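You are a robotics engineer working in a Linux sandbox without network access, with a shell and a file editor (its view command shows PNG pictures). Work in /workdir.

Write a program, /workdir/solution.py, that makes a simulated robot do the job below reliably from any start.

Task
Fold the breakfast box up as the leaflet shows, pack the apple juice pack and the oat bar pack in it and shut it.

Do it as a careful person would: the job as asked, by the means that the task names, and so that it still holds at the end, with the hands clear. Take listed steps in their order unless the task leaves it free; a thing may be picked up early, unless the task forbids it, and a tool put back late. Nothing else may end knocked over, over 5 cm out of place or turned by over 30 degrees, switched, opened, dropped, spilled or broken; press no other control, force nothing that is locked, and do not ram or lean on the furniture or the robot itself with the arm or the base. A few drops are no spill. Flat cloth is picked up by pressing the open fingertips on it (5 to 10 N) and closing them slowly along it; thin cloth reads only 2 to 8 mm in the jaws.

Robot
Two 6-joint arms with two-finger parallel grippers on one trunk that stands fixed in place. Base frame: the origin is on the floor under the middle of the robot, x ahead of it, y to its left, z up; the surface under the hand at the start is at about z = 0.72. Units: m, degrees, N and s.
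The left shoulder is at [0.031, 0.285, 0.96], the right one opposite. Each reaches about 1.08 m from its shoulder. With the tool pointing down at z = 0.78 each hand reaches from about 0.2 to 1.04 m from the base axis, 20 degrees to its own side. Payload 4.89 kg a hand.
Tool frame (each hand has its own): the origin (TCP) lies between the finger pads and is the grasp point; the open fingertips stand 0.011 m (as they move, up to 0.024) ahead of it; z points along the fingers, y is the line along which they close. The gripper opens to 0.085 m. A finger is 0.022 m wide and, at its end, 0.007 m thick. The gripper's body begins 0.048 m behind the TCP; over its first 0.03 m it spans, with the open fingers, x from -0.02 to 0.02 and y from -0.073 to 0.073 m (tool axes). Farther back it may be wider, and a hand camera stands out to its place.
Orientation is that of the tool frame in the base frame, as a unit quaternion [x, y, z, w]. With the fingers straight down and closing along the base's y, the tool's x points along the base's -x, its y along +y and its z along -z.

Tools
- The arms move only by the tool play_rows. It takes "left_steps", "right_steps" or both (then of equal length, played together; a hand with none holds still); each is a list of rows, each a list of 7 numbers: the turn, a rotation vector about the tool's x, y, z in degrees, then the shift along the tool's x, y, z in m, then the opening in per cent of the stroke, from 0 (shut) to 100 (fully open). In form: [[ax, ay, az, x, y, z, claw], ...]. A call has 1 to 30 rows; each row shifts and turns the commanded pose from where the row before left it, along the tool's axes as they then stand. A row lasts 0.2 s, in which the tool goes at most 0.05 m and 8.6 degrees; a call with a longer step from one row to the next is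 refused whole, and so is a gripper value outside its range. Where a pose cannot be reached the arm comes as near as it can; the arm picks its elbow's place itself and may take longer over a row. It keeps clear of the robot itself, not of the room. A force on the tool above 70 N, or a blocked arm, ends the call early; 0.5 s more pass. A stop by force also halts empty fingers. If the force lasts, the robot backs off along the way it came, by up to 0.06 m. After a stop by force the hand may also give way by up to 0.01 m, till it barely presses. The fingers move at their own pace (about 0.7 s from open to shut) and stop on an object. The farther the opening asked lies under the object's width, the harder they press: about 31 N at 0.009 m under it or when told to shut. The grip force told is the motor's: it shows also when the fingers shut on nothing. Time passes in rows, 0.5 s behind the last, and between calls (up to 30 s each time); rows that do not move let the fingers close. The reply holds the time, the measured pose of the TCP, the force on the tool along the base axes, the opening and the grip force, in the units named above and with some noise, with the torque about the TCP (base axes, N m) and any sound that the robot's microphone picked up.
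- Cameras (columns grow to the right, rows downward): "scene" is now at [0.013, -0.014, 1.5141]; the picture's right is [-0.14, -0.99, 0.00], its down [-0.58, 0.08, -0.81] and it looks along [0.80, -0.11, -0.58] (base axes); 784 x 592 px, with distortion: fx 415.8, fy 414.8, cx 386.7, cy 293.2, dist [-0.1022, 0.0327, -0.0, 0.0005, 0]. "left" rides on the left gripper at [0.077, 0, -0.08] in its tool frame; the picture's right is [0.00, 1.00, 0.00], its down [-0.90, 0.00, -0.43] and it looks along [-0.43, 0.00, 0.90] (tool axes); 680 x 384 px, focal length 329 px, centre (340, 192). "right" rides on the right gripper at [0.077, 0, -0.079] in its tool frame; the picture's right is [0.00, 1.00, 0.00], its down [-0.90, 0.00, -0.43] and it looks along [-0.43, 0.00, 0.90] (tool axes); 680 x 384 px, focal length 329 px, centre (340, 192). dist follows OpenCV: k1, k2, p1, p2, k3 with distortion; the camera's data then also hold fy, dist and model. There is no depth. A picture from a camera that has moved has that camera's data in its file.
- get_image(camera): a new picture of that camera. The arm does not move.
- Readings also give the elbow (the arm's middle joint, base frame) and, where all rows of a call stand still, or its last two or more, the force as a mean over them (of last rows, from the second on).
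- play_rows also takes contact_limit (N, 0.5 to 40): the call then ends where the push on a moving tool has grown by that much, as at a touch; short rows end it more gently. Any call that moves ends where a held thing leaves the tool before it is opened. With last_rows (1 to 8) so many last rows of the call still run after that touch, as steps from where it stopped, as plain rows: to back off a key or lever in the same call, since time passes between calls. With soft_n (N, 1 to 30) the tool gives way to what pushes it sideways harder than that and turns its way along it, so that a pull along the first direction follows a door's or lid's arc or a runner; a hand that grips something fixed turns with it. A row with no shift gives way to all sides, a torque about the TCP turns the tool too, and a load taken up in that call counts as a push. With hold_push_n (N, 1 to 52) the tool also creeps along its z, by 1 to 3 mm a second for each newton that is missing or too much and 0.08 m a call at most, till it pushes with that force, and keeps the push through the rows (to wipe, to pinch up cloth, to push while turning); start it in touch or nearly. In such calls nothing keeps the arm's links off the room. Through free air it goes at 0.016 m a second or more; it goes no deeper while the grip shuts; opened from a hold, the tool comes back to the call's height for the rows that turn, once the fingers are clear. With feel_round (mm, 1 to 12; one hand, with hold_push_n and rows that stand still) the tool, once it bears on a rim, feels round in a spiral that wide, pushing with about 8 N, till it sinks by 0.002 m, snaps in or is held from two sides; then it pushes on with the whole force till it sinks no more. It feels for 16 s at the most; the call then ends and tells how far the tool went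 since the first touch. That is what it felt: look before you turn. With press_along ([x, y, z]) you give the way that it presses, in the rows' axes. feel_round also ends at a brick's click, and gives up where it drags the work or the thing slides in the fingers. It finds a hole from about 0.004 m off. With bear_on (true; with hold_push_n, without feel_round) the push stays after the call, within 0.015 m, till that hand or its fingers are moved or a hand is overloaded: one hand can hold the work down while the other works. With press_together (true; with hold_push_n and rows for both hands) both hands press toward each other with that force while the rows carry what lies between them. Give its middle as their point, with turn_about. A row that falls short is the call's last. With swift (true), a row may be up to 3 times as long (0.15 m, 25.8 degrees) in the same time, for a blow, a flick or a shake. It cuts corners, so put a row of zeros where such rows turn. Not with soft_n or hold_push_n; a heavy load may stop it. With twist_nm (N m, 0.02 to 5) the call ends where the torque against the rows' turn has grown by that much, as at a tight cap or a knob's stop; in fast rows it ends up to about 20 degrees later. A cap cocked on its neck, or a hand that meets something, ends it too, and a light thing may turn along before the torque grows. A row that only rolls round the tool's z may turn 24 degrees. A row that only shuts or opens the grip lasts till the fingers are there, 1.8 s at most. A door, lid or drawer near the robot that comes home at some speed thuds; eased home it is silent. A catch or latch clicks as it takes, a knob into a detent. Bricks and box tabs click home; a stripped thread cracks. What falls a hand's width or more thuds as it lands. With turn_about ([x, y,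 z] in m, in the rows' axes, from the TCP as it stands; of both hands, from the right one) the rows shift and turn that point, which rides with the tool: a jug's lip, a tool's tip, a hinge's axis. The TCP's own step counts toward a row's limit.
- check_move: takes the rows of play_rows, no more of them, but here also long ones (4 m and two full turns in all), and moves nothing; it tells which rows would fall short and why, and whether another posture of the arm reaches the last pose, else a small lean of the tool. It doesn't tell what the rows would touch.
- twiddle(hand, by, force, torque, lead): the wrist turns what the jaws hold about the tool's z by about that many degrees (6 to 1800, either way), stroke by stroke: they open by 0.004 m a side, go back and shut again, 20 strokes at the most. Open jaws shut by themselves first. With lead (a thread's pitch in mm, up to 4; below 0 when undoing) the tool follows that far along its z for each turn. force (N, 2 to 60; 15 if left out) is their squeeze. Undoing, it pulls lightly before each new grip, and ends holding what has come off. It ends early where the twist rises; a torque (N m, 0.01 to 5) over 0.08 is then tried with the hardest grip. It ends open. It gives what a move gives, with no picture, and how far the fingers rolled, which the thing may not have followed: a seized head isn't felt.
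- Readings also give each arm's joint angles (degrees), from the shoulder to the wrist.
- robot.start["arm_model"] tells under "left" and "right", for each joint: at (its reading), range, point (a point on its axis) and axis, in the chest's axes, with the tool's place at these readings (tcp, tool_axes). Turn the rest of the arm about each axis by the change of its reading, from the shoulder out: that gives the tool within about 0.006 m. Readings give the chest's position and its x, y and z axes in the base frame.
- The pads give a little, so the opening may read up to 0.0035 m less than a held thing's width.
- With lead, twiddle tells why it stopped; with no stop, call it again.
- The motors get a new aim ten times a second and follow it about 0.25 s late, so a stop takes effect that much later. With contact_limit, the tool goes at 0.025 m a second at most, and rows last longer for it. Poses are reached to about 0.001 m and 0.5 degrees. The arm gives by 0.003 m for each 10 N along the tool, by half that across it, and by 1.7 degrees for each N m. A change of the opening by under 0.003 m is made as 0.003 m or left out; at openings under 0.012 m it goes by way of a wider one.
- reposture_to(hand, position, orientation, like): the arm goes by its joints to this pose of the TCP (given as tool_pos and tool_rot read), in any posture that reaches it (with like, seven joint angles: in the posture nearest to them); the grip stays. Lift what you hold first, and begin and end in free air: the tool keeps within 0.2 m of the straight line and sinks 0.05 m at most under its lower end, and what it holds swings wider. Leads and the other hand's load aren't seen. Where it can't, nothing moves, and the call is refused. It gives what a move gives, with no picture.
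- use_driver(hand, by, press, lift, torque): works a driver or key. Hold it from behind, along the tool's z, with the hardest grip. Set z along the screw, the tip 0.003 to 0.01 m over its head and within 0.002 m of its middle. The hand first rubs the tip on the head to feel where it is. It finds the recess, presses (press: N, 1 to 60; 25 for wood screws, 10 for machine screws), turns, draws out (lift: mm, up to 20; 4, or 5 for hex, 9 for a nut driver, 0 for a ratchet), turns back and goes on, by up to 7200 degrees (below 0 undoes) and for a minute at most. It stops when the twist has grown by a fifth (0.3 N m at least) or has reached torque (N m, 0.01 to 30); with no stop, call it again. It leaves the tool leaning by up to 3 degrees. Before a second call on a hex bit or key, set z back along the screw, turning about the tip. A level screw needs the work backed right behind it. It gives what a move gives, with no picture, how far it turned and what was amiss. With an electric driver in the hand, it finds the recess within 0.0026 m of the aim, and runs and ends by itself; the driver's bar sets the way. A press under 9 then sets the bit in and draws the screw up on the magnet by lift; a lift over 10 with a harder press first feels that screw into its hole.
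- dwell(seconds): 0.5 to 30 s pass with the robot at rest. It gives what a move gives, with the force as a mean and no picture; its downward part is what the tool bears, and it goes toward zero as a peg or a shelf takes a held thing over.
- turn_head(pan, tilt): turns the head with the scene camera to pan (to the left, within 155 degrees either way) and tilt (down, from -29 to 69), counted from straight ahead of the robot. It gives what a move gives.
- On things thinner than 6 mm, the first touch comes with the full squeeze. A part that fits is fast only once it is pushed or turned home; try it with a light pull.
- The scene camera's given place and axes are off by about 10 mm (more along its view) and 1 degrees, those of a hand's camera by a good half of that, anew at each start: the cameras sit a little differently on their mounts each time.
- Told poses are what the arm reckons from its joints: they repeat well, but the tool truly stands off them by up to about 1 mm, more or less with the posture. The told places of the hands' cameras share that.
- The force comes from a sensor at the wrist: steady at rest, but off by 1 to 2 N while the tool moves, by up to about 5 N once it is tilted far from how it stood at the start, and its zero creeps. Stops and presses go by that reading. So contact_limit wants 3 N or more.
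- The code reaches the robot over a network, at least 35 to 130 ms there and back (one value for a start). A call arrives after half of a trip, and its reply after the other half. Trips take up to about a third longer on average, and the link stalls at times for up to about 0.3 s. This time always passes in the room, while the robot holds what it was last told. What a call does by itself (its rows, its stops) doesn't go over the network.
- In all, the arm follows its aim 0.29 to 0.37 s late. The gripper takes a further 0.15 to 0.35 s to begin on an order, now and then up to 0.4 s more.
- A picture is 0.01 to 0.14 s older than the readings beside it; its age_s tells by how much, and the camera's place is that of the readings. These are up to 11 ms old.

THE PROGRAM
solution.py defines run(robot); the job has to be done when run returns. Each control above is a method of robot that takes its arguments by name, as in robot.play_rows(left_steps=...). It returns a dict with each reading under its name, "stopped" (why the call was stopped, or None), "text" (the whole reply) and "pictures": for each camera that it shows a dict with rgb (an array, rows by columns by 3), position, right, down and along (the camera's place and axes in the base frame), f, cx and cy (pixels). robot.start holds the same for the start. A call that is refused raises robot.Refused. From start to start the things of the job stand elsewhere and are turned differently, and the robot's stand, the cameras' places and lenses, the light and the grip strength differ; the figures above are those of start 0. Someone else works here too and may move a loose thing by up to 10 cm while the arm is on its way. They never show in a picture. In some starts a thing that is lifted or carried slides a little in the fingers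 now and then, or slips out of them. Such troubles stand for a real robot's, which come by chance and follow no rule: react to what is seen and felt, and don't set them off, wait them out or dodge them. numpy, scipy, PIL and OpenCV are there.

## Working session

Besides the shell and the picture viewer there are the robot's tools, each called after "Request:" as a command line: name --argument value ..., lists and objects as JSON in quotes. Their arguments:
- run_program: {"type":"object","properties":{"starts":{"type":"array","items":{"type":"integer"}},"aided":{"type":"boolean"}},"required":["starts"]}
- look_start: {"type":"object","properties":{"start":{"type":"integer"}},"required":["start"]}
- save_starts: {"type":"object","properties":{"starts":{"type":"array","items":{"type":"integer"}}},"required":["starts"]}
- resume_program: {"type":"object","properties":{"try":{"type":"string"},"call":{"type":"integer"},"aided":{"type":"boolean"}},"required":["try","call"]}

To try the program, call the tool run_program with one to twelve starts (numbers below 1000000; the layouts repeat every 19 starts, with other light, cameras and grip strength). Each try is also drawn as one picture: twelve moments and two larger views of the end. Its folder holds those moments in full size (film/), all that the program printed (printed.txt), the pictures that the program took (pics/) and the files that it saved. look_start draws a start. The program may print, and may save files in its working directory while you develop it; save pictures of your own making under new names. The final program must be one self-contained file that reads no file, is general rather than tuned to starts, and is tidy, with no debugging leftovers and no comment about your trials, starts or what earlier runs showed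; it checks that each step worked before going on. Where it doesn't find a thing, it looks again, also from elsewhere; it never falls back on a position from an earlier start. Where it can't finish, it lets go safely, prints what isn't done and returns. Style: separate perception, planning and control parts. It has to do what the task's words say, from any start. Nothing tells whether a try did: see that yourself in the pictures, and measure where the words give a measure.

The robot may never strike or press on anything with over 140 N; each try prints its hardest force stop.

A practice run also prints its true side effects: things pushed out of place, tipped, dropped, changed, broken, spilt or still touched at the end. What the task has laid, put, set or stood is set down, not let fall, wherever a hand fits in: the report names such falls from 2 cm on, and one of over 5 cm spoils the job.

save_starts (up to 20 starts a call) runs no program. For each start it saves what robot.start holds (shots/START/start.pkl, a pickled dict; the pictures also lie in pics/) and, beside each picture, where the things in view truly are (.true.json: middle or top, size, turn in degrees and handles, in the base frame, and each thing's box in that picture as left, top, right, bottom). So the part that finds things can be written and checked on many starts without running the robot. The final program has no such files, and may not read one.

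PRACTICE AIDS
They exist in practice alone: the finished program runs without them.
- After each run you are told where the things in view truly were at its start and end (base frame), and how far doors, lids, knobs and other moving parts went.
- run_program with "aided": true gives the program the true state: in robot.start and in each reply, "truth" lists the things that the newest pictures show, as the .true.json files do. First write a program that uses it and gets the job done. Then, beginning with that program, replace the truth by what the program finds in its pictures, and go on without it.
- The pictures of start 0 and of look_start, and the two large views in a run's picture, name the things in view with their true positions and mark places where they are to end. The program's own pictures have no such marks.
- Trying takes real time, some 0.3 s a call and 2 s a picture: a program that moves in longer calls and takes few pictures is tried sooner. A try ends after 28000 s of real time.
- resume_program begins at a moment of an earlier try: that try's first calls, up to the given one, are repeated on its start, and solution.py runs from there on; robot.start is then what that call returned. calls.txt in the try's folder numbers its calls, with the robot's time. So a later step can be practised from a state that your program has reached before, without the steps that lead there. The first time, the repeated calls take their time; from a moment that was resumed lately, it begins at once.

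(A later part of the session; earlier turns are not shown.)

```bash
cd /workdir; cat src/1_geometry.py; cat src/2_perception.py
```

```text
"""Folds the breakfast box, packs the oat bar and the apple juice, and shuts the lid.

The flat blank is drawn to the table's edge, where a finger can get under its panels.  One hand
then holds it down while the other folds; each crease is bent well past a right angle, because
the card springs back.  Lengths are in metres and angles in degrees.

Parts: geometry, perception, planning, control, and the job itself.
"""
import re
from collections import namedtuple
from contextlib import contextmanager, suppress
from functools import partial

import cv2
import numpy as np
from scipy.spatial import cKDTree
from scipy.spatial.transform import Rotation


class Trouble(Exception):
    """A step could not be done."""


# ======================================================================================
# Geometry
# ======================================================================================

TABLE_Z = 0.72
CARD = 0.003                    # thickness of the card
SET_SHARE = 0.587               # share of a held fold that a crease keeps
HANDS = ('left', 'right')
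SIDE = {'left': -1, 'right': 1}
HAND = {-1: 'left', 1: 'right'}

STROKE = 0.085
PAD_HALF_WIDTH = 0.011
PAD_THICKNESS = 0.0065

Pose = namedtuple('Pose', 'position rotation opening')
Panel = namedtuple('Panel', 'parent pivot axis outline')
Pack = namedtuple('Pack', 'name length width height hues saturation grip_force')

BAR = Pack('oat bar pack', 0.104, 0.038, 0.018, (10, 42), 0.3, 0.9)
JUICE = Pack('apple juice pack', 0.088, 0.047, 0.032, (75, 119), 0.17, 2.0)


def vec(*values):
    return np.array(values, float)


def unit(angle):
    return vec(np.cos(np.radians(angle)), np.sin(np.radians(angle)))


def heading(direction):
    return float(np.degrees(np.arctan2(direction[1], direction[0])))


def wrap(angle, period=360):
    return (angle + period / 2) % period - period / 2


def turn(axis, angle):
    return cv2.Rodrigues(vec(*axis) * np.radians(angle))[0]


def rx(angle):
    return turn((1, 0, 0), angle)


def ry(angle):
    return turn((0, 1, 0), angle)


def rz(angle):
    return turn((0, 0, 1), angle)


class Frame:
    """An upright frame on the table top.

    For the box, X runs to its right, Y to its lid, and the origin is the middle of its floor.
    For a pack, X runs along its length.  For the table's edge, X runs along it and Y inward.
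    """

    def __init__(self, x, y, yaw):
        self.x, self.y, self.yaw = float(x), float(y), float(yaw)
        self.origin = vec(x, y, TABLE_Z)
        self.rotation = rz(yaw)

    def to_base(self, points):
        return np.asarray(points, float) @ self.rotation.T + self.origin

    def to_local(self, points):
        return (np.asarray(points, float) - self.origin) @ self.rotation

    def place(self, pose):
        return Pose(self.to_base(pose.position), self.rotation @ pose.rotation, pose.opening)

    def take_in(self, pose):
        return Pose(self.to_local(pose.position), self.rotation.T @ pose.rotation, pose.opening)

    def moved(self, x, y):
        return Frame(*self.to_base((x, y, 0))[:2], self.yaw)

    def offset_to(self, other):
        """Distance and turn from this frame to another."""
        return np.hypot(other.x - self.x, other.y - self.y), wrap(other.yaw - self.yaw)

    def towards(self, other, share):
        return Frame(self.x + (other.x - self.x) * share, self.y + (other.y - self.y) * share,
                     self.yaw + wrap(other.yaw - self.yaw) * share)


def build_net():
    """The panels of the flat blank, in the box's frame."""
    def oblong(x0, x1, y0, y1):
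        return [(x0, y0), (x1, y0), (x1, y1), (x0, y1)]

    def panel(parent, pivot, axis, outline, flip=(1, 1)):
        outline = np.array(outline, float) * flip / 1000
        return Panel(parent, vec(*pivot, 0) / 1000, vec(*axis, 0),
                     outline if flip[0] * flip[1] > 0 else outline[::-1])

    ear = [(90, 62), (140, 62), (144, 65.5), (144, 109.5), (119, 123.3), (90, 125.3)]
    wing = [(82, 130), (92, 131.5), (102, 135), (112, 142), (122, 152), (133, 167), (142.5, 181),
            (142.5, 214), (82, 235)]
    flap = [(-78, 242.5), (78, 242.5), (78, 290), (66, 304), (-66, 304), (-78, 290)]
    inner = [(169.1, -56.5), (235, -53), (235, 53), (169.1, 56.5)]
    net = {'floor': panel(None, (0, 0), (0, 0), oblong(-93.2, 93.2, -59, 59)),
           'front wall': panel('floor', (0, -59), (-1, 0), oblong(-90, 90, -127.3, -59)),
           'back wall': panel('floor', (0, 59), (1, 0), oblong(-90, 90, 59, 128)),
           'lid': panel('back wall', (0, 128), (1, 0), oblong(-82, 82, 128, 242.5)),
           'flap': panel('lid', (0, 242.5), (1, 0), flap)}
    for side, name in HAND.items():
        def add(part, parent, hinge_x, outline, end=1):
            net[f'{name} {part}'] = panel(parent, (side * hinge_x, 0), (0, -side), outline, (side, end))

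        add('front ear', 'front wall', 89.9, ear, -1)
        add('back ear', 'back wall', 89.9, ear)
        add('outer wall', 'floor', 93.2, oblong(93.2, 162.3, -60.2, 60.2))
        add('wall top', f'{name} outer wall', 162.3, oblong(162.3, 169.1, -57, 57))
        add('inner wall', f'{name} wall top', 169.1, inner)
        add('wing', 'lid', 82, wing)
    return net


NET = build_net()


def panel_frames(angles):
    """For each panel the rotation and shift that take its flat mid-plane to its folded place."""
    frames = {'floor': (np.eye(3), vec(0, 0, CARD / 2))}
    for name, panel in NET.items():
        if panel.parent:
            rotation, shift = frames[panel.parent]
            fold = turn(panel.axis, angles.get(name, 0))
            frames[name] = (rotation @ fold, shift + rotation @ (panel.pivot - fold @ panel.pivot))
    return frames


def carried_by(crease):
    """The panels that move when a crease is folded."""
    return [crease] + [name for child, panel in NET.items() if panel.parent == crease
                       for name in carried_by(child)]


class Box:
    """What is known of the box: where it stands, how far each crease is folded, and which can swing."""

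    def __init__(self, frame, angles=None, loose=()):
        self.frame = frame
        self.angles = {**dict.fromkeys(NET, 0.0), **(angles or {})}
        self.loose = tuple(name for name in NET if name in loose)

    def at(self, frame):
        return Box(frame, self.angles, self.loose)

    def folded(self, angles):
        return Box(self.frame, {**self.angles, **angles}, (*self.loose, *angles))

    def locked(self, creases):
        return Box(self.frame, {**self.angles, **dict.fromkeys(creases, 90.0)}, set(self.loose) - set(creases))

    def panels(self):
        """For each panel the rotation and shift that take its flat mid-plane to the base frame."""
        return {name: (self.frame.rotation @ rotation, self.frame.to_base(shift))
                for name, (rotation, shift) in panel_frames(self.angles).items()}

    def faces(self):
        return [NET[name].outline @ rotation.T[:2] + shift for name, (rotation, shift) in self.panels().items()]


class Lying:
    """A pack at a place, flat or rolled on to one of its narrow sides."""

    def __init__(self, pack, frame, roll=0):
        self.pack, self.frame, self.roll = pack, frame, roll
        self.width, self.height = (pack.height, pack.width) if roll else (pack.width, pack.height)

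    def at(self, frame):
        return Lying(self.pack, frame, self.roll)

    def to_base(self, points):
        """Takes points of a cube from -1 to 1 to the pack."""
        half = vec(self.pack.length, self.pack.width, self.pack.height) / 2
        return self.frame.to_base(points * half @ rx(self.roll).T + (0, 0, self.height / 2))


# ======================================================================================
# Perception
# ======================================================================================

CAMERAS = ('scene', 'left', 'right')
MOUNT_ERROR = np.repeat([0.012, 0.02, 0.007, 0.012, 0.007, 0.012], 3)   # m and rad, camera by camera
NEAR = 0.01
PLAN_CORNER = vec(0.2, -0.7)        # the table as seen from above: rows along x, columns along y
PLAN_PITCH = 0.004
PLAN_POINTS = np.dstack([*np.mgrid[:300, :350] * PLAN_PITCH + PLAN_CORNER[:, None, None],
                         np.full((300, 350), TABLE_Z)])

Palette = namedtuple('Palette', 'gains card_warmth')


def warmth(rgb):
    """How much redder than blue a colour is, whatever its brightness."""
    return (rgb[..., 0] - rgb[..., 2]) / (rgb[..., 0] + 10)


class View:
    """A picture without distortion, white-balanced on the grey table."""

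    def __init__(self, camera, picture, palette=None):
        self.mount_part = slice(6 * CAMERAS.index(camera), 6 * CAMERAS.index(camera) + 6)
        self.focal = vec(picture['f'], picture.get('fy', picture['f']))
        self.centre = vec(picture['cx'], picture['cy'])
        self.told_position = vec(*picture['position'])
        self.told_axes = np.array([picture['right'], picture['down'], picture['along']], float)
        self.mount(np.zeros(len(MOUNT_ERROR)))
        rgb = np.asarray(picture['rgb'], np.float32)
        if picture.get('dist') is not None:
            matrix = np.vstack([np.column_stack([np.diag(self.focal), self.centre]), (0, 0, 1)])
            rgb = cv2.undistort(rgb, matrix, vec(*picture['dist']))
        rgb = cv2.GaussianBlur(rgb, (0, 0), 0.7)
        self.palette = palette or self._learn_palette(rgb)
        self.rgb = rgb * self.palette.gains
        self.hue, self.saturation, self.value = cv2.split(cv2.cvtColor(self.rgb, cv2.COLOR_RGB2HSV))
        self.tint = self.rgb[..., 0] - self.rgb[..., 2]
        self.card = (warmth(self.rgb) > 0.68 * self.palette.card_warmth) & (self.hue > 18) & (self.hue < 55)
        arm_like = (self.value < 75) | ((self.hue > 180) & (self.hue < 230) & (self.saturation > 0.25))
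        self.evidence = np.where(self.card, 1, np.where(arm_like, -0.2, -1)).astype(np.float32)

    def _learn_palette(self, rgb):
        colours = self.sample(rgb, self.project(PLAN_POINTS[90:180, 75:275])).reshape(-1, 3)
        colours = colours[colours.min(axis=1) > 45]
        table = np.median(colours[warmth(colours) < np.percentile(warmth(colours), 15) + 0.08], axis=0)
        gains = (table.mean() / table).astype(np.float32)
        warm = warmth(colours * gains)
        return Palette(gains, np.median(warm[warm > 0.24]) if (warm > 0.24).mean() > 0.05 else 0.38)

    def mount(self, errors):
        """Takes out a shift and a turn of the camera on its mount, both in its own axes."""
        error = errors[self.mount_part]
        self.position = self.told_position + error[:3] @ self.told_axes
        self.axes = Rotation.from_rotvec(error[3:]).as_matrix().T @ self.told_axes

    def to_camera(self, points):
        return (points - self.position) @ self.axes.T

    def project(self, points):
        """Pixels of points; those behind the camera fall outside the picture."""
        seen = self.to_camera(points)
        ahead = seen[..., 2:] > NEAR
        return np.where(ahead, seen[..., :2] / np.where(ahead, seen[..., 2:], 1) * self.focal + self.centre, -1e4)

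    def on_level(self, pixels, height):
        """The points at a height over the table that pixels show."""
        rays = np.column_stack([(pixels - self.centre) / self.focal, np.ones(len(pixels))]) @ self.axes
        return self.position + rays * (TABLE_Z + height - self.position[2]) / np.minimum(rays[:, 2:], -0.01)

    def shows(self, pixels, margin=0):
        return np.all((pixels >= margin) & (pixels < vec(*self.card.shape[::-1]) - 1 - margin), axis=-1)

    @staticmethod
    def sample(image, pixels):
        """The image at a table of pixels, and zero outside it."""
        return cv2.remap(np.asarray(image, np.float32), np.clip(pixels, -9, 9999).astype(np.float32), None,
                         cv2.INTER_LINEAR)

    def silhouette(self, faces):
        """The pixels that convex faces cover."""
        mask = np.zeros(self.card.shape, np.uint8)
        for face in faces:
            corners = self._ahead(self.to_camera(face))
            if len(corners):
                pixels = corners[:, :2] / corners[:, 2:] * self.focal + self.centre
                cv2.fillPoly(mask, [np.round(pixels * 16).astype(np.int32)], 1, shift=4)
        return mask

    @staticmethod
    def _ahead(corners):
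        """The part of a face that lies ahead of the camera."""
        if corners[:, 2].min() > NEAR:
            return corners
        kept = []
        for one, other in zip(corners, np.roll(corners, -1, axis=0)):
            if one[2] > NEAR:
                kept.append(one)
            if (one[2] > NEAR) != (other[2] > NEAR):
                kept.append(one + (other - one) * (NEAR - one[2]) / (other[2] - one[2]))
        return np.array(kept)


# ---- The box: a coarse search by its area, then a fit of its outline

def sample_outlines(pitch=0.004):
    """Points along the edges of the flat panels, with the way along each edge and the panel's number."""
    points, ways, owners = [], [], []
    for number, panel in enumerate(NET.values()):
        for start, end in zip(panel.outline, np.roll(panel.outline, -1, axis=0)):
            length = np.linalg.norm(end - start)
            for share in (np.arange(round(length / pitch)) + 0.5) / max(1, round(length / pitch)):
                points.append((*(start + share * (end - start)), 0))
                ways.append((*(end - start) / length, 0))
                owners.append(number)
    return np.array(points), np.array(ways), np.array(owners)


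OUTLINE, OUTLINE_WAY, OUTLINE_OWNER = sample_outlines()
MOVES_WITH = {crease: np.isin(list(NET), carried_by(crease)) for crease in NET}


def agreement(box, views):
    """The area of card that the box would cover in the views, less the area of background (m^2)."""
    faces = box.faces()
    return sum(float((view.evidence * view.silhouette(faces)).sum())
               * (max(0.2, np.linalg.norm(box.frame.origin - view.position)) / view.focal[0]) ** 2
               for view in views)


def search_table(box, view, swings, distance):
    """The box at the place and turn, within the given bounds, that agree best with a view."""
    pixels = view.project(PLAN_POINTS)
    evidence = view.sample(view.evidence, pixels)
    found = []
    for swing in swings:
        turned = Frame(box.frame.x, box.frame.y, box.frame.yaw + swing)
        shape = view.sample(view.silhouette(box.at(turned).faces()), pixels)
        shape = 2 * shape - cv2.dilate(shape, np.ones((7, 7)))
        left, top, width, height = cv2.boundingRect((shape != 0).astype(np.uint8))
        scores = cv2.matchTemplate(evidence, shape[top:top + height, left:left + width], cv2.TM_CCORR)
        dx, dy = (np.indices(scores.shape) - vec(top, left)[:, None, None]) * PLAN_PITCH
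        best = np.argmax(np.where(np.hypot(dx, dy) <= distance, scores, -np.inf))
        found.append((scores.flat[best], turned.x + dx.flat[best], turned.y + dy.flat[best], turned.yaw))
    return box.at(Frame(*max(found)[1:]))
< truncated lines 356-418 >
...by_turn(rotation @ NET[crease].axis, rotation @ NET[crease].pivot + shift)
                       * MOVES_WITH[crease][owners])
    by_camera = -np.hstack([outward @ view.axes.T, np.cross(points - view.position, outward) @ view.axes.T])
    noise = np.hypot(0.0005, 0.4 / scale)
    weights = (3 * noise) ** -2 / (1 + (gaps / np.maximum(noise, reach / 4)) ** 2)
    return np.column_stack(columns), by_camera, gaps, weights


REACHES = (0.024, 0.016, 0.01, 0.006, 0.004, 0.003, 0.003)     # how far an edge is sought, round by round
Mounts = namedtuple('Mounts', 'errors information')
Fit = namedtuple('Fit', 'box mounts support')


def fit_outline(start, views, mounts, reaches=REACHES):
    """Fits the box's place, its loose creases and the cameras' mounts to the card's edges."""
    count = 3 + len(start.loose)
    prior = np.zeros((count + len(MOUNT_ERROR),) * 2)
    prior[:count, :count] = np.diag(vec(0.02, 0.02, 0.1, *[0.1] * len(start.loose)) ** -2)
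    prior[count:, count:] = mounts.information
    change = np.zeros(len(prior))
    box = start
    for reach in reaches:
        information, pull, support = prior.copy(), -prior @ change, 0
        for view in views:
            view.mount(mounts.errors + change[count:])
            by_box, by_camera, gaps, weights = outline_equations(box, view, reach)
            slopes = np.zeros((len(gaps), len(prior)))
            slopes[:, :count], slopes[:, count:][:, view.mount_part] = by_box, by_camera
            information += slopes.T * weights @ slopes
            pull += slopes.T * weights @ gaps
            support += len(gaps)
        change += np.linalg.solve(information, pull)
        frame = Frame(*(vec(start.frame.x, start.frame.y, start.frame.yaw) + change[:3] * (1, 1, 180 / np.pi)))
        box = start.at(frame).folded({crease: start.angles[crease] + np.degrees(angle)
                                      for crease, angle in zip(start.loose, change[3:])})
    learnt = Mounts(mounts.errors + change[count:], np.linalg.inv(np.linalg.inv(information)[count:, count:]))
    return Fit(box, learnt, support)


# ---- The table

EDGE_ROUNDING = 0.002


def table_edge(views):
    """The frame of the near edge: the longest straight line with bare table on its far side alone."""
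    xs, ys = np.arange(0.25, 0.75, 0.001), np.arange(-0.4, 0.4, 0.003)
    points = np.dstack([*np.meshgrid(xs, ys, indexing='ij'), np.full((len(xs), len(ys)), TABLE_Z)])
    votes = np.zeros(points.shape[:2], np.float32)
    for view in views:
        pixels = view.project(points)
        shade = np.log(view.sample(view.value, pixels) + 20)
        grey = (view.sample(view.saturation, pixels) < 0.2) & (shade > np.log(100))
        step = abs(np.roll(shade, -2, axis=0) - np.roll(shade, 2, axis=0))
        usable = view.shows(pixels, 8) & np.roll(grey, -4, axis=0) & (view.sample(view.card, pixels) == 0)
        votes += np.where(usable, np.tanh(step / 0.3), 0)
    found = []
    for angle in np.arange(-8, 8.1, 0.25):
        slope = np.tan(np.radians(angle)) * 3
        sheared = cv2.warpAffine(votes, np.array([[1, 0, 0], [slope, 1, -slope * ys.searchsorted(0)]]),
                                 votes.shape[::-1], flags=cv2.INTER_LINEAR | cv2.WARP_INVERSE_MAP)
        lengths = np.convolve(sheared.sum(axis=1) * 0.003, np.ones(3) / 3, 'same')
        found.append((lengths.max(), xs[lengths.argmax()], angle))
    length, x, angle = max(found)
    return Frame(x - EDGE_ROUNDING, 0, -90 - angle) if length > 0.1 else None


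def table_clutter(view, edge, faces):
    """The points of the table's plan that show neither its bare top nor the given faces."""
    pixels = view.project(PLAN_POINTS)
    known = cv2.dilate(view.sample(view.silhouette(faces), pixels), np.ones((7, 7))) > 0
    shade = np.log(view.sample(view.value, pixels) + 20)
    smooth = cv2.morphologyEx(shade, cv2.MORPH_GRADIENT, np.ones((3, 3))) < 0.09
    inward = edge.to_local(PLAN_POINTS)[..., 1] > 0
    free = inward & (known | smooth & (view.sample(view.saturation, pixels) < 0.22))
    broad = cv2.morphologyEx(free.astype(np.uint8), cv2.MORPH_OPEN, np.ones((3, 3)))
    _, labels = cv2.connectedComponents(broad, connectivity=4)
    bare = np.isin(labels, labels[known & inward]) & free
    _, labels, stats, _ = cv2.connectedComponentsWithStats((~bare).astype(np.uint8))
    shadows = np.isin(labels, np.flatnonzero(stats[:, cv2.CC_STAT_AREA] < 60))
    return PLAN_POINTS[~bare & ~shadows & inward]


# ---- The packs: their coloured faces are fitted to blobs of their colour

def build_print():
    """All faces of a pack, the coloured ones, and the cream bands beside its one cream side, on a cube."""
    def face(axis, way, y_range=(-1, 1)):
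        corners = np.roll(np.array([(way, -1, -1), (way, 1, -1), (way, 1, 1), (way, -1, 1)], float)[::way], axis, 1)
        corners[:, 1] = np.clip(corners[:, 1], *y_range)
        return corners

    return (np.array([face(axis, way) for axis in range(3) for way in (1, -1)]),
            np.array([face(0, 1), face(0, -1), face(1, -1), face(2, 1, (-1, 0.68)), face(2, -1, (-1, 0.68))]),
            np.array([face(2, way, (0.68, 1)) for way in (1, -1)]))


PACK_FACES, COLOURED_FACES, CREAM_BANDS = build_print()


class Blob:
    """A patch of a pack's colour, as it falls on a level plane."""

    SIZE = 180
    PITCH = 0.001

    def __init__(self, view, mask, hidden, middle):
        self.eye, self.middle = view.position, middle
        offsets = (np.mgrid[:self.SIZE, :self.SIZE][::-1] - self.SIZE / 2) * self.PITCH
        pixels = view.project(middle + np.dstack([*offsets, np.zeros_like(offsets[0])]))
        value, saturation = view.sample(view.value, pixels), view.sample(view.saturation, pixels)
        self.mask = view.sample(mask, pixels) > 0.5
        self.area = np.count_nonzero(self.mask)
        self.seen = self.mask | (value > 45) & (view.sample(hidden, pixels) == 0)
        distance = cv2.distanceTransform((~self.mask).astype(np.uint8), cv2.DIST_L2, 3) * self.PITCH
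        ring = (distance > 0.006) & (distance < 0.03)
        around = ring & self.seen
        self.crowding = np.count_nonzero(around & (saturation > 0.22)) / (np.count_nonzero(ring) + 1)
        ground = np.median(value[around]) if around.any() else 255
        self.light = np.clip((value / ground - 1) / 0.25, 0, 1) * (saturation < 0.25)

    def cast(self, lying, faces):
        """Those of a pack's faces that the camera would see, on the plane."""
        faces = lying.to_base(faces)
        normals = np.cross(faces[:, 1] - faces[:, 0], faces[:, 2] - faces[:, 1])
        rays = faces[np.sum(normals * (self.eye - faces[:, 0]), axis=1) > 0] - self.eye
        points = self.eye + rays * (self.middle[2] - self.eye[2]) / rays[..., 2:] - self.middle
        image = np.zeros(self.mask.shape, np.uint8)
        for corners in points[..., :2] / self.PITCH + self.SIZE / 2:
            cv2.fillConvexPoly(image, np.round(corners * 16).astype(np.int32), 1, shift=4)
        return image > 0

    def merit(self, lying):
        """The overlap of the coloured faces with the blob, with a little more for a light band."""
        image, band = self.cast(lying, COLOURED_FACES), self.cast(lying, CREAM_BANDS)
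        shared, seen = np.count_nonzero(image & self.mask), np.count_nonzero(image & self.seen)
        overlap = shared / (0.6 * seen + 0.4 * np.count_nonzero(image) + self.area - shared + 1)
        return overlap + 0.12 * self.light[band].sum() / (np.count_nonzero(band) + 50) - 0.6 * self.crowding

    def centred(self, lying):
        """The pack shifted so that it covers the middle of the blob."""
        def middle(image):
            moments = cv2.moments(image.astype(np.uint8), True)
            return vec(moments['m10'], moments['m01']) / max(moments['m00'], 1) * self.PITCH

        shift = middle(self.mask) - middle(self.cast(lying, COLOURED_FACES))
        return lying.at(Frame(*(lying.frame.origin[:2] + shift), lying.frame.yaw))

    def climb(self, lying):
        """The merit of the best place nearby, and the pack at that place."""
        best = self.merit(lying)
        for step in (0.004, 0.002, 0.001):
            improved = True
            while improved:
                improved = False
                for x, y, swing in np.vstack([np.eye(3), -np.eye(3)]) * (step, step, step * 1200):
                    moved = lying.frame.moved(x, y)
                    trial = lying.at(Frame(moved.x, moved.y, moved.yaw + swing))
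                    merit = self.merit(trial)
                    if merit > best:
                        best, lying, improved = merit, trial, True
        return best, lying


def pack_blobs(view, pack, box):
    """The blobs of a pack's colour and size over the table, with the lettering filled in."""
    metre = view.focal[0] / (1.2 * (view.position[2] - TABLE_Z - pack.height))
    kernel = np.ones((2 * int(0.003 * metre) + 1,) * 2)
    hidden = cv2.dilate(view.silhouette(box.faces()), kernel)
    orange = ((view.rgb[..., 1] < 0.56 * view.rgb[..., 0]) | (view.saturation > 0.74)) & (view.value > 80)
    card = (hidden > 0) & (view.hue < 60) & ~orange
    mask = ((view.hue > pack.hues[0]) & (view.hue < pack.hues[1]) & (view.saturation > pack.saturation)
            & (view.value > 40) & ~card).astype(np.uint8)
    _, labels, stats, middles = cv2.connectedComponentsWithStats(cv2.morphologyEx(mask, cv2.MORPH_CLOSE, kernel))
    for label, middle in enumerate(view.on_level(middles[1:], pack.height), 1):
        if stats[label, cv2.CC_STAT_AREA] > 60 and 0.3 < middle[0] < 1.1 and abs(middle[1]) < 0.6:
            own = (labels == label) & (mask > 0)
            if np.percentile(view.saturation[own], 95) > 2.2 * pack.saturation:
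                hull = cv2.convexHull(cv2.findNonZero(own.astype(np.uint8)))
                blob = Blob(view, cv2.fillConvexPoly(np.zeros_like(mask), hull, 1), hidden, middle)
                if 0.3 < blob.area * Blob.PITCH ** 2 / (pack.length * pack.width) < 2.5:
                    yield blob


def fit_pack(view, pack, box):
    """How well a pack fits in a view at best, and how it lies then."""
    found = [(0.0, None)]
    for blob in pack_blobs(view, pack, box):
        for roll in (0, 90, -90):
            guesses = [blob.centred(Lying(pack, Frame(*blob.middle[:2], yaw), roll)) for yaw in range(0, 360, 15)]
            for half in (guesses[:12], guesses[12:]):
                merit, lying = blob.climb(max(half, key=blob.merit))
                found.append((merit - (0.12 if roll else 0), lying))
    return max(found, key=lambda item: item[0])


def lettering(view, lying):
    """The part of a view that shows the print on a pack's top, and its corner in the picture."""
    top = lying.frame.to_base(vec((-1, -1, 0), (1, -1, 0), (1, 1, 0), (-1, 1, 0))
                              * (0.36 * lying.pack.length, 0.4 * lying.width, 0) + (0, 0, lying.height))
    pixels = np.clip(view.project(top), 0, vec(*view.card.shape[::-1]) - 1)
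    (left, up), (right, down) = pixels.min(axis=0).astype(int), pixels.max(axis=0).astype(int) + 1
    return print_contrast(view)[up:down, left:right], vec(left, up)


def print_contrast(view):
    blue = np.log(view.rgb[..., 2] + 30)
    return cv2.GaussianBlur(blue, (0, 0), 1.5) - cv2.GaussianBlur(blue, (0, 0), 9)


def likeness(view, patch, corner):
    """How well a patch of an earlier view shows again near the same corner, from 0 to 1."""
    scores = cv2.matchTemplate(print_contrast(view), patch, cv2.TM_CCOEFF_NORMED)
    left, up = corner.astype(int)
    return scores[max(0, up - 70):up + 71, max(0, left - 15):left + 16].max()


class Eyes:
    """Takes the pictures and keeps what has been learnt about the cameras."""

    def __init__(self, robot):
        self.robot = robot
        self.mounts = Mounts(np.zeros(len(MOUNT_ERROR)), np.diag(MOUNT_ERROR ** -2))
        self.palettes = {}
        self.survey = []
        self.held_print = None

    def view(self, camera):
        view = View(camera, self.robot.get_image(camera=camera)['pictures'][camera], self.palettes.get(camera))
        view.mount(self.mounts.errors)
        self.palettes[camera] = view.palette
        return view

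    def find_blank(self):
        for pan in (0, -20, 20):
            self.robot.turn_head(pan=pan, tilt=55)
            self.palettes.clear()
            view = self.view('scene')
            guess = search_table(Box(Frame(0.7, 0, 0)), view, range(-180, 180, 4), 0.45)
            fit = fit_outline(guess, [view], self.mounts)
            if fit.support > 200:
                return fit.box
        raise Trouble('the flat blank is not to be seen')

    def calibrate(self, blank):
        """Learns how the cameras sit on their mounts, from all views of the blank since it last moved."""
        views = [self.view(camera) for camera in CAMERAS]
        fit = self._track(blank, views, (0.04, 0.03, *REACHES))
        distance, swing = blank.frame.offset_to(fit.box.frame)
        self.survey = views + (self.survey if distance < 0.012 and abs(swing) < 1.5 else [])
        fit = fit_outline(fit.box, self.survey, Mounts(fit.mounts.errors, np.diag(MOUNT_ERROR ** -2)), REACHES[1:])
        self.mounts = fit.mounts
        return fit.box

    def find_edge(self):
        return table_edge([self.view(hand) for hand in HANDS])

    def find_clutter(self, edge, box, packs):
        faces = box.faces() + [face for lying in packs for face in lying.to_base(PACK_FACES)]
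        return cKDTree(table_clutter(self.view('scene'), edge, faces))

    def locate(self, expected, unsure=()):
        """The box as it is now, or None; the unsure creases may stand anywhere."""
        views = [self.view(camera) for camera in CAMERAS]
        fit = self._track(expected, views)
        box = fit.box
        for crease in unsure:
            box = search_crease(box, crease, views)
        if box.angles != fit.box.angles:
            fit = fit_outline(box, views, self.mounts)
        return fit.box if fit.support > 40 else None

    def _track(self, expected, views, reaches=REACHES):
        fits = [fit_outline(expected, views, self.mounts, reaches)]
        elsewhere = search_table(expected, views[0], range(-36, 37, 6), 0.14)
        distance, swing = fits[0].box.frame.offset_to(elsewhere.frame)
        if distance > 0.008 or abs(swing) > 5:
            fits.append(fit_outline(elsewhere, views, self.mounts, reaches))
        return max(fits, key=lambda fit: agreement(fit.box, views))

    def find_pack(self, pack, box, cameras):
        """How a pack lies, or None."""
        merit, lying = max((fit_pack(self.view(camera), pack, box) for camera in cameras), key=lambda fit: fit[0])
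        return lying if merit > 0.74 else None

    def memorise(self, hand, lying):
        """Notes how the pack between the fingers looks."""
        self.held_print = lettering(self.view(hand), lying)

    def sees_held(self, hand):
        return likeness(self.view(hand), *self.held_print) > 0.62
```

```bash
cd /workdir; cat dev/logging_tail.py; cat dev/spy.py; cat dev/summ.py; cat dev/looks.py; ls runs | tail -20
```

```text
LAST=[]
LOG=open('log.txt','w')
_play0=Arms._play
def _play1(self,paths,options):
    try: return _play0(self,paths,options)
    finally:
        r=self.reading; LAST[:]=[r]; f=sys._getframe(1); names=[]
        while f and len(names)<2:
            if f.f_code.co_name not in ('_play3','move_both','move','go','go_both','rise','set_opening','press'): names.append(f'{f.f_code.co_name}:{f.f_lineno}')
            f=f.f_back
        print(f"   {r['t']:.1f}",'<'.join(names),*(f"{h[0]} n={len(p)} e={((vec(*r[h+'_tool_pos'])-p[-1].position)*1000).round(1)} F={r[h+'_wrist_force']} w={r[h+'_width']*1000:.1f} g={r[h+'_gripper_force']}" for h,p in paths.items()),r.get('heard') or '',(r['stopped'] or '')[:150],*[l[:300] for l in r['text'].split('\n') if 'short' in l],file=LOG,flush=True)
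Arms._play=_play1
import pickle
STATES=open('states.pkl','wb'); JOBS=[]
_j0=Job.__init__
def _j1(s,r): JOBS[:]=[s]; _j0(s,r)
Job.__init__=_j1
_play2=Arms._play
def _play3(self,paths,options):
    j=JOBS[0]; e=j.eyes
    pickle.dump(dict(t=self.reading['t'],box=j.box and _dump(j.box),edge=j.edge and [j.edge.x,j.edge.y,j.edge.yaw],holder=j.holder,aim={h:tuple(p) for h,p in self.aim.items()},clicks=self.clicks,mounts=tuple(e.mounts),palettes={c:tuple(p) for c,p in e.palettes.items()}),STATES); STATES.flush()
    return _play2(self,paths,options)
Arms._play=_play3
def restore(robot,blob):
    import base64
    s=pickle.loads(base64.b64decode(blob)); j=Job(robot); b=s['box']
    j.box=Box(Frame(*b[:3]),b[3],b[4]); j.edge=Frame(*s['edge']); j.holder=s['holder']; j.arms.aim={h:Pose(*p) for h,p in s['aim'].items()}; j.arms.clicks=s['clicks']
    j.eyes.mounts=Mounts(*s['mounts']); j.eyes.palettes={c:Palette(*p) for c,p in s['palettes'].items()}
    return j
def truth(robot,*names):
    t=robot.get_image(camera='scene').get('truth') or []; t=t if isinstance(t,list) else t['things']
    T={_name(x['name']):x for x in t}
    print('   truth',*(f"{_ab(n)}={T[n]['now']:.1f}" if 'now' in T[n] else f"{n[:5]}={T[n]['centre']} {T[n]['yaw']}" for n in names or T if n in T),file=LOG,flush=True)


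# ---------------- DEV ONLY: logs what the eyes find (beside the truth, when aided)
import json, sys
def _name(n): return n.replace('breakfast box ','').replace('lid wing','wing').replace('tuck flap','flap')
LOOKS=[]; CUR=[]
_ab=lambda k:''.join(w[0] for w in k.split())
def _dump(b): return [b.frame.x,b.frame.y,b.frame.yaw,b.angles,list(b.loose)]
class _Spy:
    def __init__(s,r): s.r=r
    def turn_head(s,**k): return s.r.turn_head(**k)
    def get_image(s,camera):
        r=s.r.get_image(camera=camera); rec=CUR[-1]; rec['cams'].append(camera); q=LAST[0] if LAST else s.r.start; rec['t']=q['t']
        rec['hands']={h:[q[h+'_tool_pos'],q[h+'_tool_rot'],q[h+'_width']] for h in HANDS}
        t=r.get('truth') or []; t=t if isinstance(t,list) else t['things']
        rec['truth'].update({_name(x['name']):x for x in t}); return r
_e0=Eyes.__init__
Eyes.__init__=lambda s,r:_e0(s,_Spy(r))
def _wrap(name):
    f0=getattr(Eyes,name)
    def f(s,*a):
        rec=dict(kind=name,cams=[],truth={},caller=[sys._getframe(i).f_code.co_name for i in (1,2,3)]); CUR[:]=[rec]; LOOKS.append(rec)
        for x in a:
            if isinstance(x,Box): rec['prior']=_dump(x)
            if isinstance(x,Pack): rec['pack']=x.name
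        if name=='locate': rec['unsure']=list(a[1])
        out=None
        try: out=f0(s,*a); return out
        finally:
            T=rec['truth']; msg=str(out)
            if isinstance(out,Box):
                rec['box']=_dump(out); fr=out.frame; b=T.get('breakfast box')
                msg=f'{fr.x:.4f} {fr.y:.4f} {fr.yaw:.1f} '+(f"err {(fr.x-b['centre'][0])*1e3:.1f} {(fr.y-b['centre'][1])*1e3:.1f} {wrap(fr.yaw-b['yaw']):.1f} " if b else '')
                msg+=' '.join(f"{_ab(k)}={out.angles[k]:.0f}"+(f"/{T[k]['now']:.0f}" if k in T else '') for k in out.loose)
            elif isinstance(out,Lying):
                fr=out.frame; b=T.get(out.pack.name); rec['lying']=[fr.x,fr.y,fr.yaw,out.roll]
                msg=f"{out.pack.name[:3]} {rec['cams']} {fr.x:.4f} {fr.y:.4f} {fr.yaw:.1f} roll {out.roll}"+(f" err {(fr.x-b['centre'][0])*1e3:.1f} {(fr.y-b['centre'][1])*1e3:.1f} {wrap(fr.yaw-b['yaw'],180):.1f}" if b else '')
            elif isinstance(out,Frame): msg=f'{out.x:.4f} {out.yaw:.2f}'
            elif isinstance(out,cKDTree): msg=str(out.n)
            print(f"{rec.get('t',0):.0f} #{len(LOOKS)-1}",name,rec['caller'][1],msg,file=LOG,flush=True); json.dump(LOOKS,open('looks.json','w'),default=lambda o:o.tolist())
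    setattr(Eyes,name,f)
for _n in ('find_blank','calibrate','find_edge','find_clutter','locate','find_pack','memorise','sees_held'): _wrap(_n)
"""summ.py GLOB : packs in the box, forces and stops of logged runs."""
import json,glob,sys,re,numpy as np
for d in sorted(glob.glob('/workdir/runs/'+sys.argv[1])):
    L=json.load(open(d+'/looks.json')); out=[]; last=None
    for l in L:
        T=l['truth']
        if all(k in T for k in('breakfast box','oat bar pack')):
            b=T['breakfast box']; a=np.radians(b['yaw']); R=np.array([[np.cos(a),np.sin(a)],[-np.sin(a),np.cos(a)]])
            p=R@(np.array(T['oat bar pack']['centre'][:2])-b['centre'][:2])
            j=R@(np.array(T['apple juice pack']['centre'][:2])-b['centre'][:2]) if 'apple juice pack' in T else [9,9]
            if abs(p[0])<0.05 and abs(p[1])<0.06 and T['oat bar pack']['centre'][2]<0.76:
                s=f"{b['centre'][0]:.3f}:{p[1]*1e3:.0f}"+(f"/{j[1]*1e3:.0f}@{(T['apple juice pack']['centre'][2]-.72)*1e3:.0f}" if abs(j[0])<.05 else '')
                if s!=last: out.append(s); last=s
    print(d.split('/')[-1],*out[:5])
    for line in open(d+'/log.txt'):
        if ('stopped' in line and 'held thing left' not in line) or 'short' in line or line.rstrip().endswith(('None','False')) and 'memorise' not in line: print('     ',line.strip()[:190])
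import json,glob,os,numpy as np,cv2
def load(run):
    r=f'/workdir/runs/{run}'
    L=json.load(open(r+'/looks.json'))
    fs=sorted(f for f in glob.glob(r+'/pics/*.png') if not os.path.basename(f).startswith('000'))
    k=0
    for l in L:
        l['files']={}
        for c in l['cams']:
            assert c in os.path.basename(fs[k]),(c,fs[k]); l['files'][c]=fs[k]; k+=1
    return L
def picture(f):
    p=json.load(open(f[:-4]+'.json')); p['rgb']=cv2.imread(f)[...,::-1].copy(); return p
def sheet(rows,name='/workdir/tmp/a.png'):
    cv2.imwrite(name,np.vstack([np.hstack(r) for r in rows])[...,::-1])
def thumb(rgb,cam,label='',size=(520,294),crop=(212,180,572,383)):
    im=rgb[crop[1]:crop[3],crop[0]:crop[2]] if cam=='scene' else rgb[::-1,::-1]
    im=cv2.resize(np.ascontiguousarray(im),size,interpolation=cv2.INTER_AREA if cam!='scene' else cv2.INTER_CUBIC)
    cv2.putText(im,label,(4,16),0,0.5,(255,255,0),1); return im
if __name__=='__main__':
    import sys
    L=load(sys.argv[1])
    T=[thumb(picture(L[i]['files'][c])['rgb'],c,f"{i} {c} {L[i]['caller'][1]}") for i in eval(sys.argv[2]) for c in ('left','scene','right') if c in L[i]['files']]
    T+=[T[0]*0]*(-len(T)%3); sheet([T[i:i+3] for i in range(0,len(T),3)])
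071_start202
071_start205
071_start208
071_start210
072_start304
072_start305
072_start306
072_start307
072_start308
072_start309
073_start305
074_start305
075_start310
075_start311
075_start312
075_start313
075_start314
075_start315
075_start316
075_start324
```

```bash
cd /workdir; awk '$1+0>85 && $1+0<175' runs/075_start314/log.txt | cut -c1-230; echo; awk '$1+0>60 && $1+0<175' runs/075_start313/log.txt | grep -A14 'get_under_lid' | cut -c1-230 | head -40
```

```text
   85.8 slide:1547<drag_blank:1565 l n=15 e=[1.9 0.2 2.6] F=[2.8, 1.4, 8.0] w=0.0 g=11.3 r n=15 e=[1.2 0.3 3. ] F=[2.5, 0.6, 6.0] w=0.0 g=11.2  
   86.8 slide:1549<drag_blank:1565 l n=1 e=[-0.4 -0.4 -1.6] F=[-0.5, 0.6, 0.1] w=0.0 g=16.9 r n=1 e=[-0.1  0.2 -0.2] F=[-0.4, -0.5, 0.0] w=0.0 g=17.3  
87 #17 locate slide 0.5876 -0.0008 -88.9 err -0.4 -0.8 0.1 
   88.5 drag_blank:1563<fold_back_wall:1627 l n=1 e=[ 0.6 -0.5  0.1] F=[-0.5, 0.3, 0.0] w=0.0 g=16.6 r n=1 e=[ 0.1 -0.1  0.8] F=[-0.2, -0.2, -1.0] w=0.0 g=16.8  
88 #18 locate drag_blank 0.5877 -0.0007 -88.8 err -0.3 -0.7 0.2 
   90.4 slide:1544<drag_blank:1565 l n=1 e=[ 0.1  0.8 -0.2] F=[0.0, 0.1, -0.1] w=0.0 g=16.7 r n=1 e=[0.4 0.3 0.2] F=[0.4, -0.1, -0.2] w=0.0 g=17.2  
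   92.0 slide:1545<drag_blank:1565 l n=4 e=[ 0.2 -0.4  2.3] F=[-0.3, 0.3, 5.0] w=0.0 g=10.8 r n=4 e=[0.4 0.5 3. ] F=[-0.1, -1.4, 8.0] w=0.0 g=11.3  
   93.2 slide:1547<drag_blank:1565 l n=2 e=[-0.1 -0.5  2.4] F=[-2.4, -0.3, 12.0] w=0.0 g=11.5 r n=2 e=[1.7 0.3 3.1] F=[4.2, -0.1, 8.2] w=0.0 g=11.4  
   94.2 slide:1549<drag_blank:1565 l n=1 e=[-0.3  0.2 -2.2] F=[0.2, 0.8, -0.4] w=0.0 g=17.1 r n=1 e=[-0.1 -0.1 -0.6] F=[0.0, -0.4, -0.5] w=0.0 g=16.9  
94 #19 locate slide 0.5865 -0.0003 -89.6 err -0.5 -0.3 0.4 
   98.1 get_under_lid:1641<fold_back_wall:1628 l n=12 e=[0.5 0.1 0.2] F=[0.3, 0.6, 0.1] w=43.2 g=0.1 r n=12 e=[-0.4 -1.4 -1. ] F=[1.9, -1.9, 0.4] w=0.0 g=17.1  
98 #20 locate get_under_lid 0.5866 0.0001 -89.5 err -0.4 0.1 0.5 
   99.7 hold_down:1525<get_under_lid:1644 l n=1 e=[ 0.3 -0.3 -0. ] F=[0.0, 0.8, 0.4] w=43.2 g=0.1  
   101.1 hold_down:1526<get_under_lid:1644 l n=3 e=[-0.4  0.2  1.4] F=[-0.2, 0.9, 4.6] w=43.2 g=0.5  
   103.5 bear_on:1531<hold_down:1527 l n=4 e=[ 1.  -0.2 -0.8] F=[-0.5, 1.1, 10.2] w=44.0 g=0.9  
   105.5 rock:1658<get_under_lid:1645 l n=6 e=[-1.8 -0.3 -2.1] F=[-4.4, 1.4, 11.2] w=44.8 g=3.5  
   107.4 get_under_lid:1646<fold_back_wall:1628 r n=2 e=[-0.1  0.7 -0.6] F=[2.4, -1.9, 0.6] w=0.0 g=17.0  
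   109.4 rock:1658<get_under_lid:1647 l n=6 e=[5.4 0.2 1. ] F=[-0.6, 4.0, 23.3] w=46.4 g=8.9  
   112.8 get_under_lid:1648<fold_back_wall:1628 r n=10 e=[-0.2 -0.6 -0.2] F=[3.6, -1.9, -0.2] w=0.0 g=17.3  
   119.3 get_under_lid:1650<fold_back_wall:1628 r n=6 e=[-0.3 -0.5  1.2] F=[2.2, -2.0, 0.8] w=0.0 g=17.0  
119 #21 locate get_under_lid 0.5696 -0.0003 -90.4 err -12.4 -0.3 -0.4 bw=57/18 l=-10/0
   121.8 let_go:1539<fold_back_wall:1631 l n=1 e=[ -2.3   0.3 -14.7] F=[-0.6, 0.3, -0.3] w=47.2 g=0.1  
   125.0 fold_back_wall:1632<attempt:1456 l n=12 e=[0.5 0.3 0.6] F=[-0.6, 0.7, 0.5] w=51.2 g=0.0  
   126.0 hold_down:1525<fold_back_wall:1633 l n=1 e=[-0.3  0.1 -0.3] F=[-0.7, 0.5, 1.1] w=51.2 g=0.1  
   127.4 hold_down:1526<fold_back_wall:1633 l n=3 e=[ 0.1 -0.1  0.1] F=[-0.9, 0.5, 1.2] w=51.2 g=0.1  
   129.6 bear_on:1531<hold_down:1527 l n=4 e=[ 0.1 -0.4 -3.9] F=[-4.8, 1.7, 22.7] w=53.6 g=5.9  
130 #22 locate fold_back_wall 0.5679 0.0006 -89.9 err -12.1 -0.4 0.1 bw=62/19 l=-18/0
   137.7 fold_back_wall:1635<attempt:1456 r n=29 e=[ 9.3 -2.4  6.1] F=[19.3, -7.2, 11.1] w=0.0 g=17.1  
   139.1 overfold:1663<fold_back_wall:1636 r n=3 e=[3.5 0.1 1.9] F=[10.5, -3.0, 7.7] w=0.0 g=16.8  
   140.4 overfold:1663<fold_back_wall:1636 r n=3 e=[4.7 0.3 5.2] F=[11.1, -2.8, 15.3] w=0.0 g=17.1  
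   141.6 overfold:1663<fold_back_wall:1636 r n=2 e=[4.9 0.1 7. ] F=[9.8, -2.6, 20.9] w=0.0 g=16.6  
   142.8 overfold:1663<fold_back_wall:1636 r n=2 e=[4.9 0.2 8. ] F=[8.8, -3.1, 24.4] w=0.0 g=17.1  
   144.0 overfold:1663<fold_back_wall:1636 r n=2 e=[4.6 0.4 8.4] F=[7.9, -3.3, 26.9] w=0.0 g=16.6  
   154.2 fold_back_wall:1637<attempt:1456 r n=19 e=[-0.6  1.2 -1.3] F=[1.5, -0.5, 0.0] w=0.0 g=16.9  
154 #23 locate folding 0.5313 0.0003 -92.4 err -17.7 -1.7 2.6 bw=99/86 l=-23/-32 lbe=-38/-1 rbe=-6/-1
   156.4 let_go:1539<shove:1572 l n=1 e=[  0.1   0.4 -25.2] F=[-1.1, 0.8, 0.4] w=72.4 g=1.8  stopped in row 1 (left hand): the held thing left the tool; the commanded pose is now the measured one
   157.4 let_go:1539<shove:1572 l n=1 e=[-0.1  0.7 -0.2] F=[-0.8, 0.9, 0.9] w=56.0 g=0.0  
   159.0 shove:1581<hold_at:1586 l n=4 e=[ 0.4 -0.9  0.5] F=[0.1, 0.6, 0.0] w=50.8 g=0.0  
   160.0 slide:1544<shove:1582 l n=1 e=[-0.6  0.1  0.2] F=[0.2, 0.4, 0.2] w=50.8 g=0.1  
   161.6 slide:1545<shove:1582 l n=4 e=[0.1 0.4 0.1] F=[-1.0, 0.7, 1.5] w=51.2 g=0.0  
   163.8 slide:1547<shove:1582 l n=7 e=[-0.4 -0.5  2.6] F=[-3.2, 0.2, 7.8] w=51.6 g=1.6  
   165.0 slide:1549<shove:1582 l n=2 e=[ 0.2 -0.1 -0.5] F=[0.0, 0.8, -0.2] w=51.2 g=0.1  
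165 #24 locate slide 0.5769 -0.0001 -92.6 err -1.1 -1.1 0.4 bw=89/65 l=-28/-33 lbe=-11/-1 rbe=-12/-1
   166.8 shove:1581<hold_at:1586 l n=1 e=[-0.1  0.2  0.1] F=[0.3, 1.0, 0.2] w=50.8 g=0.1  
   167.8 slide:1544<shove:1582 l n=1 e=[0.2 0.1 0.3] F=[0.3, 0.7, 0.4] w=50.8 g=0.0  
   169.3 slide:1545<shove:1582 l n=4 e=[ 0.2 -0.1  2.7] F=[-1.2, 0.7, 8.3] w=51.6 g=0.5  
   170.5 slide:1547<shove:1582 l n=2 e=[-0.2 -1.3  2.9] F=[-2.9, 0.3, 6.7] w=51.6 g=1.3  
   171.7 slide:1549<shove:1582 l n=2 e=[-0.4 -0.  -0.5] F=[0.3, 0.4, -0.3] w=51.2 g=0.1  
172 #25 locate slide 0.5860 -0.0009 -90.2 err -1.0 -0.9 -0.2 bw=104/65 l=-22/-32 lbe=-25/-1 rbe=-12/-1
   173.9 hold_at:1587<fold_front_wall:1671 l n=3 e=[ 0.4 -0.  -0.2] F=[-0.2, -0.2, 0.9] w=0.0 g=17.1  
   174.9 hold_down:1525<hold_at:1588 l n=1 e=[-0.4 -0.3  0.3] F=[0.3, 0.0, 1.1] w=0.0 g=16.9  

   81.2 get_under_lid:1641<fold_back_wall:1628 l n=11 e=[-0.2  0.3 -0.2] F=[0.1, 0.3, 0.0] w=42.4 g=0.0 r n=11 e=[ 0.3 -0.1  0.7] F=[-2.5, 0.5, -0.2] w=0.0 g=33.7  
81 #18 locate get_under_lid 0.5359 -0.0005 -90.6 err -0.1 -1.5 0.4 
   82.8 hold_down:1525<get_under_lid:1644 l n=1 e=[-0.2 -0.5  0.3] F=[-0.1, 0.0, 0.2] w=42.4 g=0.0  
   84.1 hold_down:1526<get_under_lid:1644 l n=3 e=[0.  0.7 1.7] F=[-1.3, 1.0, 5.3] w=42.8 g=0.6  
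   85.7 bear_on:1531<hold_down:1527 l n=4 e=[ 0.1  0.  -0.2] F=[-2.5, 1.8, 10.9] w=43.3 g=2.3  
   87.6 rock:1658<get_under_lid:1645 l n=6 e=[-0.2 -0.3 -1.2] F=[-3.5, 1.5, 12.0] w=43.5 g=3.4  
   88.8 get_under_lid:1646<fold_back_wall:1628 r n=2 e=[-0.7  1.1  0.1] F=[-2.4, -0.1, -0.7] w=0.0 g=33.8  
   91.5 rock:1658<get_under_lid:1647 l n=6 e=[ 3.9 -0.1  0.7] F=[-2.3, 3.6, 24.1] w=44.8 g=9.4  
   94.0 get_under_lid:1648<fold_back_wall:1628 r n=9 e=[ 1.1 -1.   0.3] F=[-1.2, -0.2, -0.7] w=0.0 g=33.8  
   99.6 get_under_lid:1650<fold_back_wall:1628 r n=6 e=[-0.1  1.6 -0. ] F=[-1.8, 0.2, 0.0] w=0.0 g=33.7  
100 #19 locate get_under_lid 0.5363 -0.0012 -90.6 err -0.7 -1.2 0.4 bw=33/33 l=2/1
   101.8 let_go:1539<fold_back_wall:1631 l n=1 e=[ -1.5  -0.2 -10.8] F=[-0.2, -0.1, -0.7] w=48.0 g=0.1  
   105.0 fold_back_wall:1632<attempt:1456 l n=12 e=[-0.4  0.3  0.4] F=[-0.7, 0.2, -0.2] w=50.8 g=0.1  
   105.9 hold_down:1525<fold_back_wall:1633 l n=1 e=[0.2 0.  0.3] F=[-0.9, 0.2, 0.4] w=50.8 g=0.1  
   107.2 hold_down:1526<fold_back_wall:1633 l n=3 e=[0.3 0.  1.6] F=[-2.1, 1.3, 4.8] w=51.2 g=0.1  
   108.8 bear_on:1531<hold_down:1527 l n=4 e=[ 0.  -0.7 -0.8] F=[-4.8, 3.7, 24.6] w=52.8 g=7.1  
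109 #20 locate fold_back_wall 0.5361 -0.0006 -90.6 err 0.1 -1.6 0.4 bw=33/33 l=2/1
   115.7 fold_back_wall:1635<attempt:1456 r n=28 e=[ 6.1 -1.7  4.9] F=[14.2, -3.4, 10.2] w=0.0 g=33.5  
   117.0 overfold:1663<fold_back_wall:1636 r n=3 e=[ 6.9 -1.7  7.1] F=[14.0, -3.7, 17.8] w=0.0 g=33.6  
   118.4 overfold:1663<fold_back_wall:1636 r n=3 e=[ 7.6 -1.5  9.7] F=[14.4, -3.5, 22.9] w=0.0 g=33.7  
   119.7 overfold:1663<fold_back_wall:1636 r n=3 e=[ 7.1 -1.7  9.7] F=[10.0, -3.6, 24.7] w=0.0 g=33.9  
   120.9 overfold:1663<fold_back_wall:1636 r n=2 e=[ 6.8 -1.5 11. ] F=[9.4, -3.9, 29.7] w=0.0 g=33.9  
   131.2 fold_back_wall:1637<attempt:1456 r n=19 e=[-0.5 -0.7  0.5] F=[-0.9, 0.0, -0.4] w=0.0 g=33.7  
131 #21 locate folding 0.5353 -0.0007 -90.4 err -0.7 -1.7 0.6 bw=87/88 l=-33/-34 lbe=-40/-39 rbe=-37/-35
   133.5 let_go:1539<shove:1572 l n=1 e=[  0.1   0.3 -10.8] F=[-0.3, 0.1, -0.6] w=56.0 g=0.1  
```

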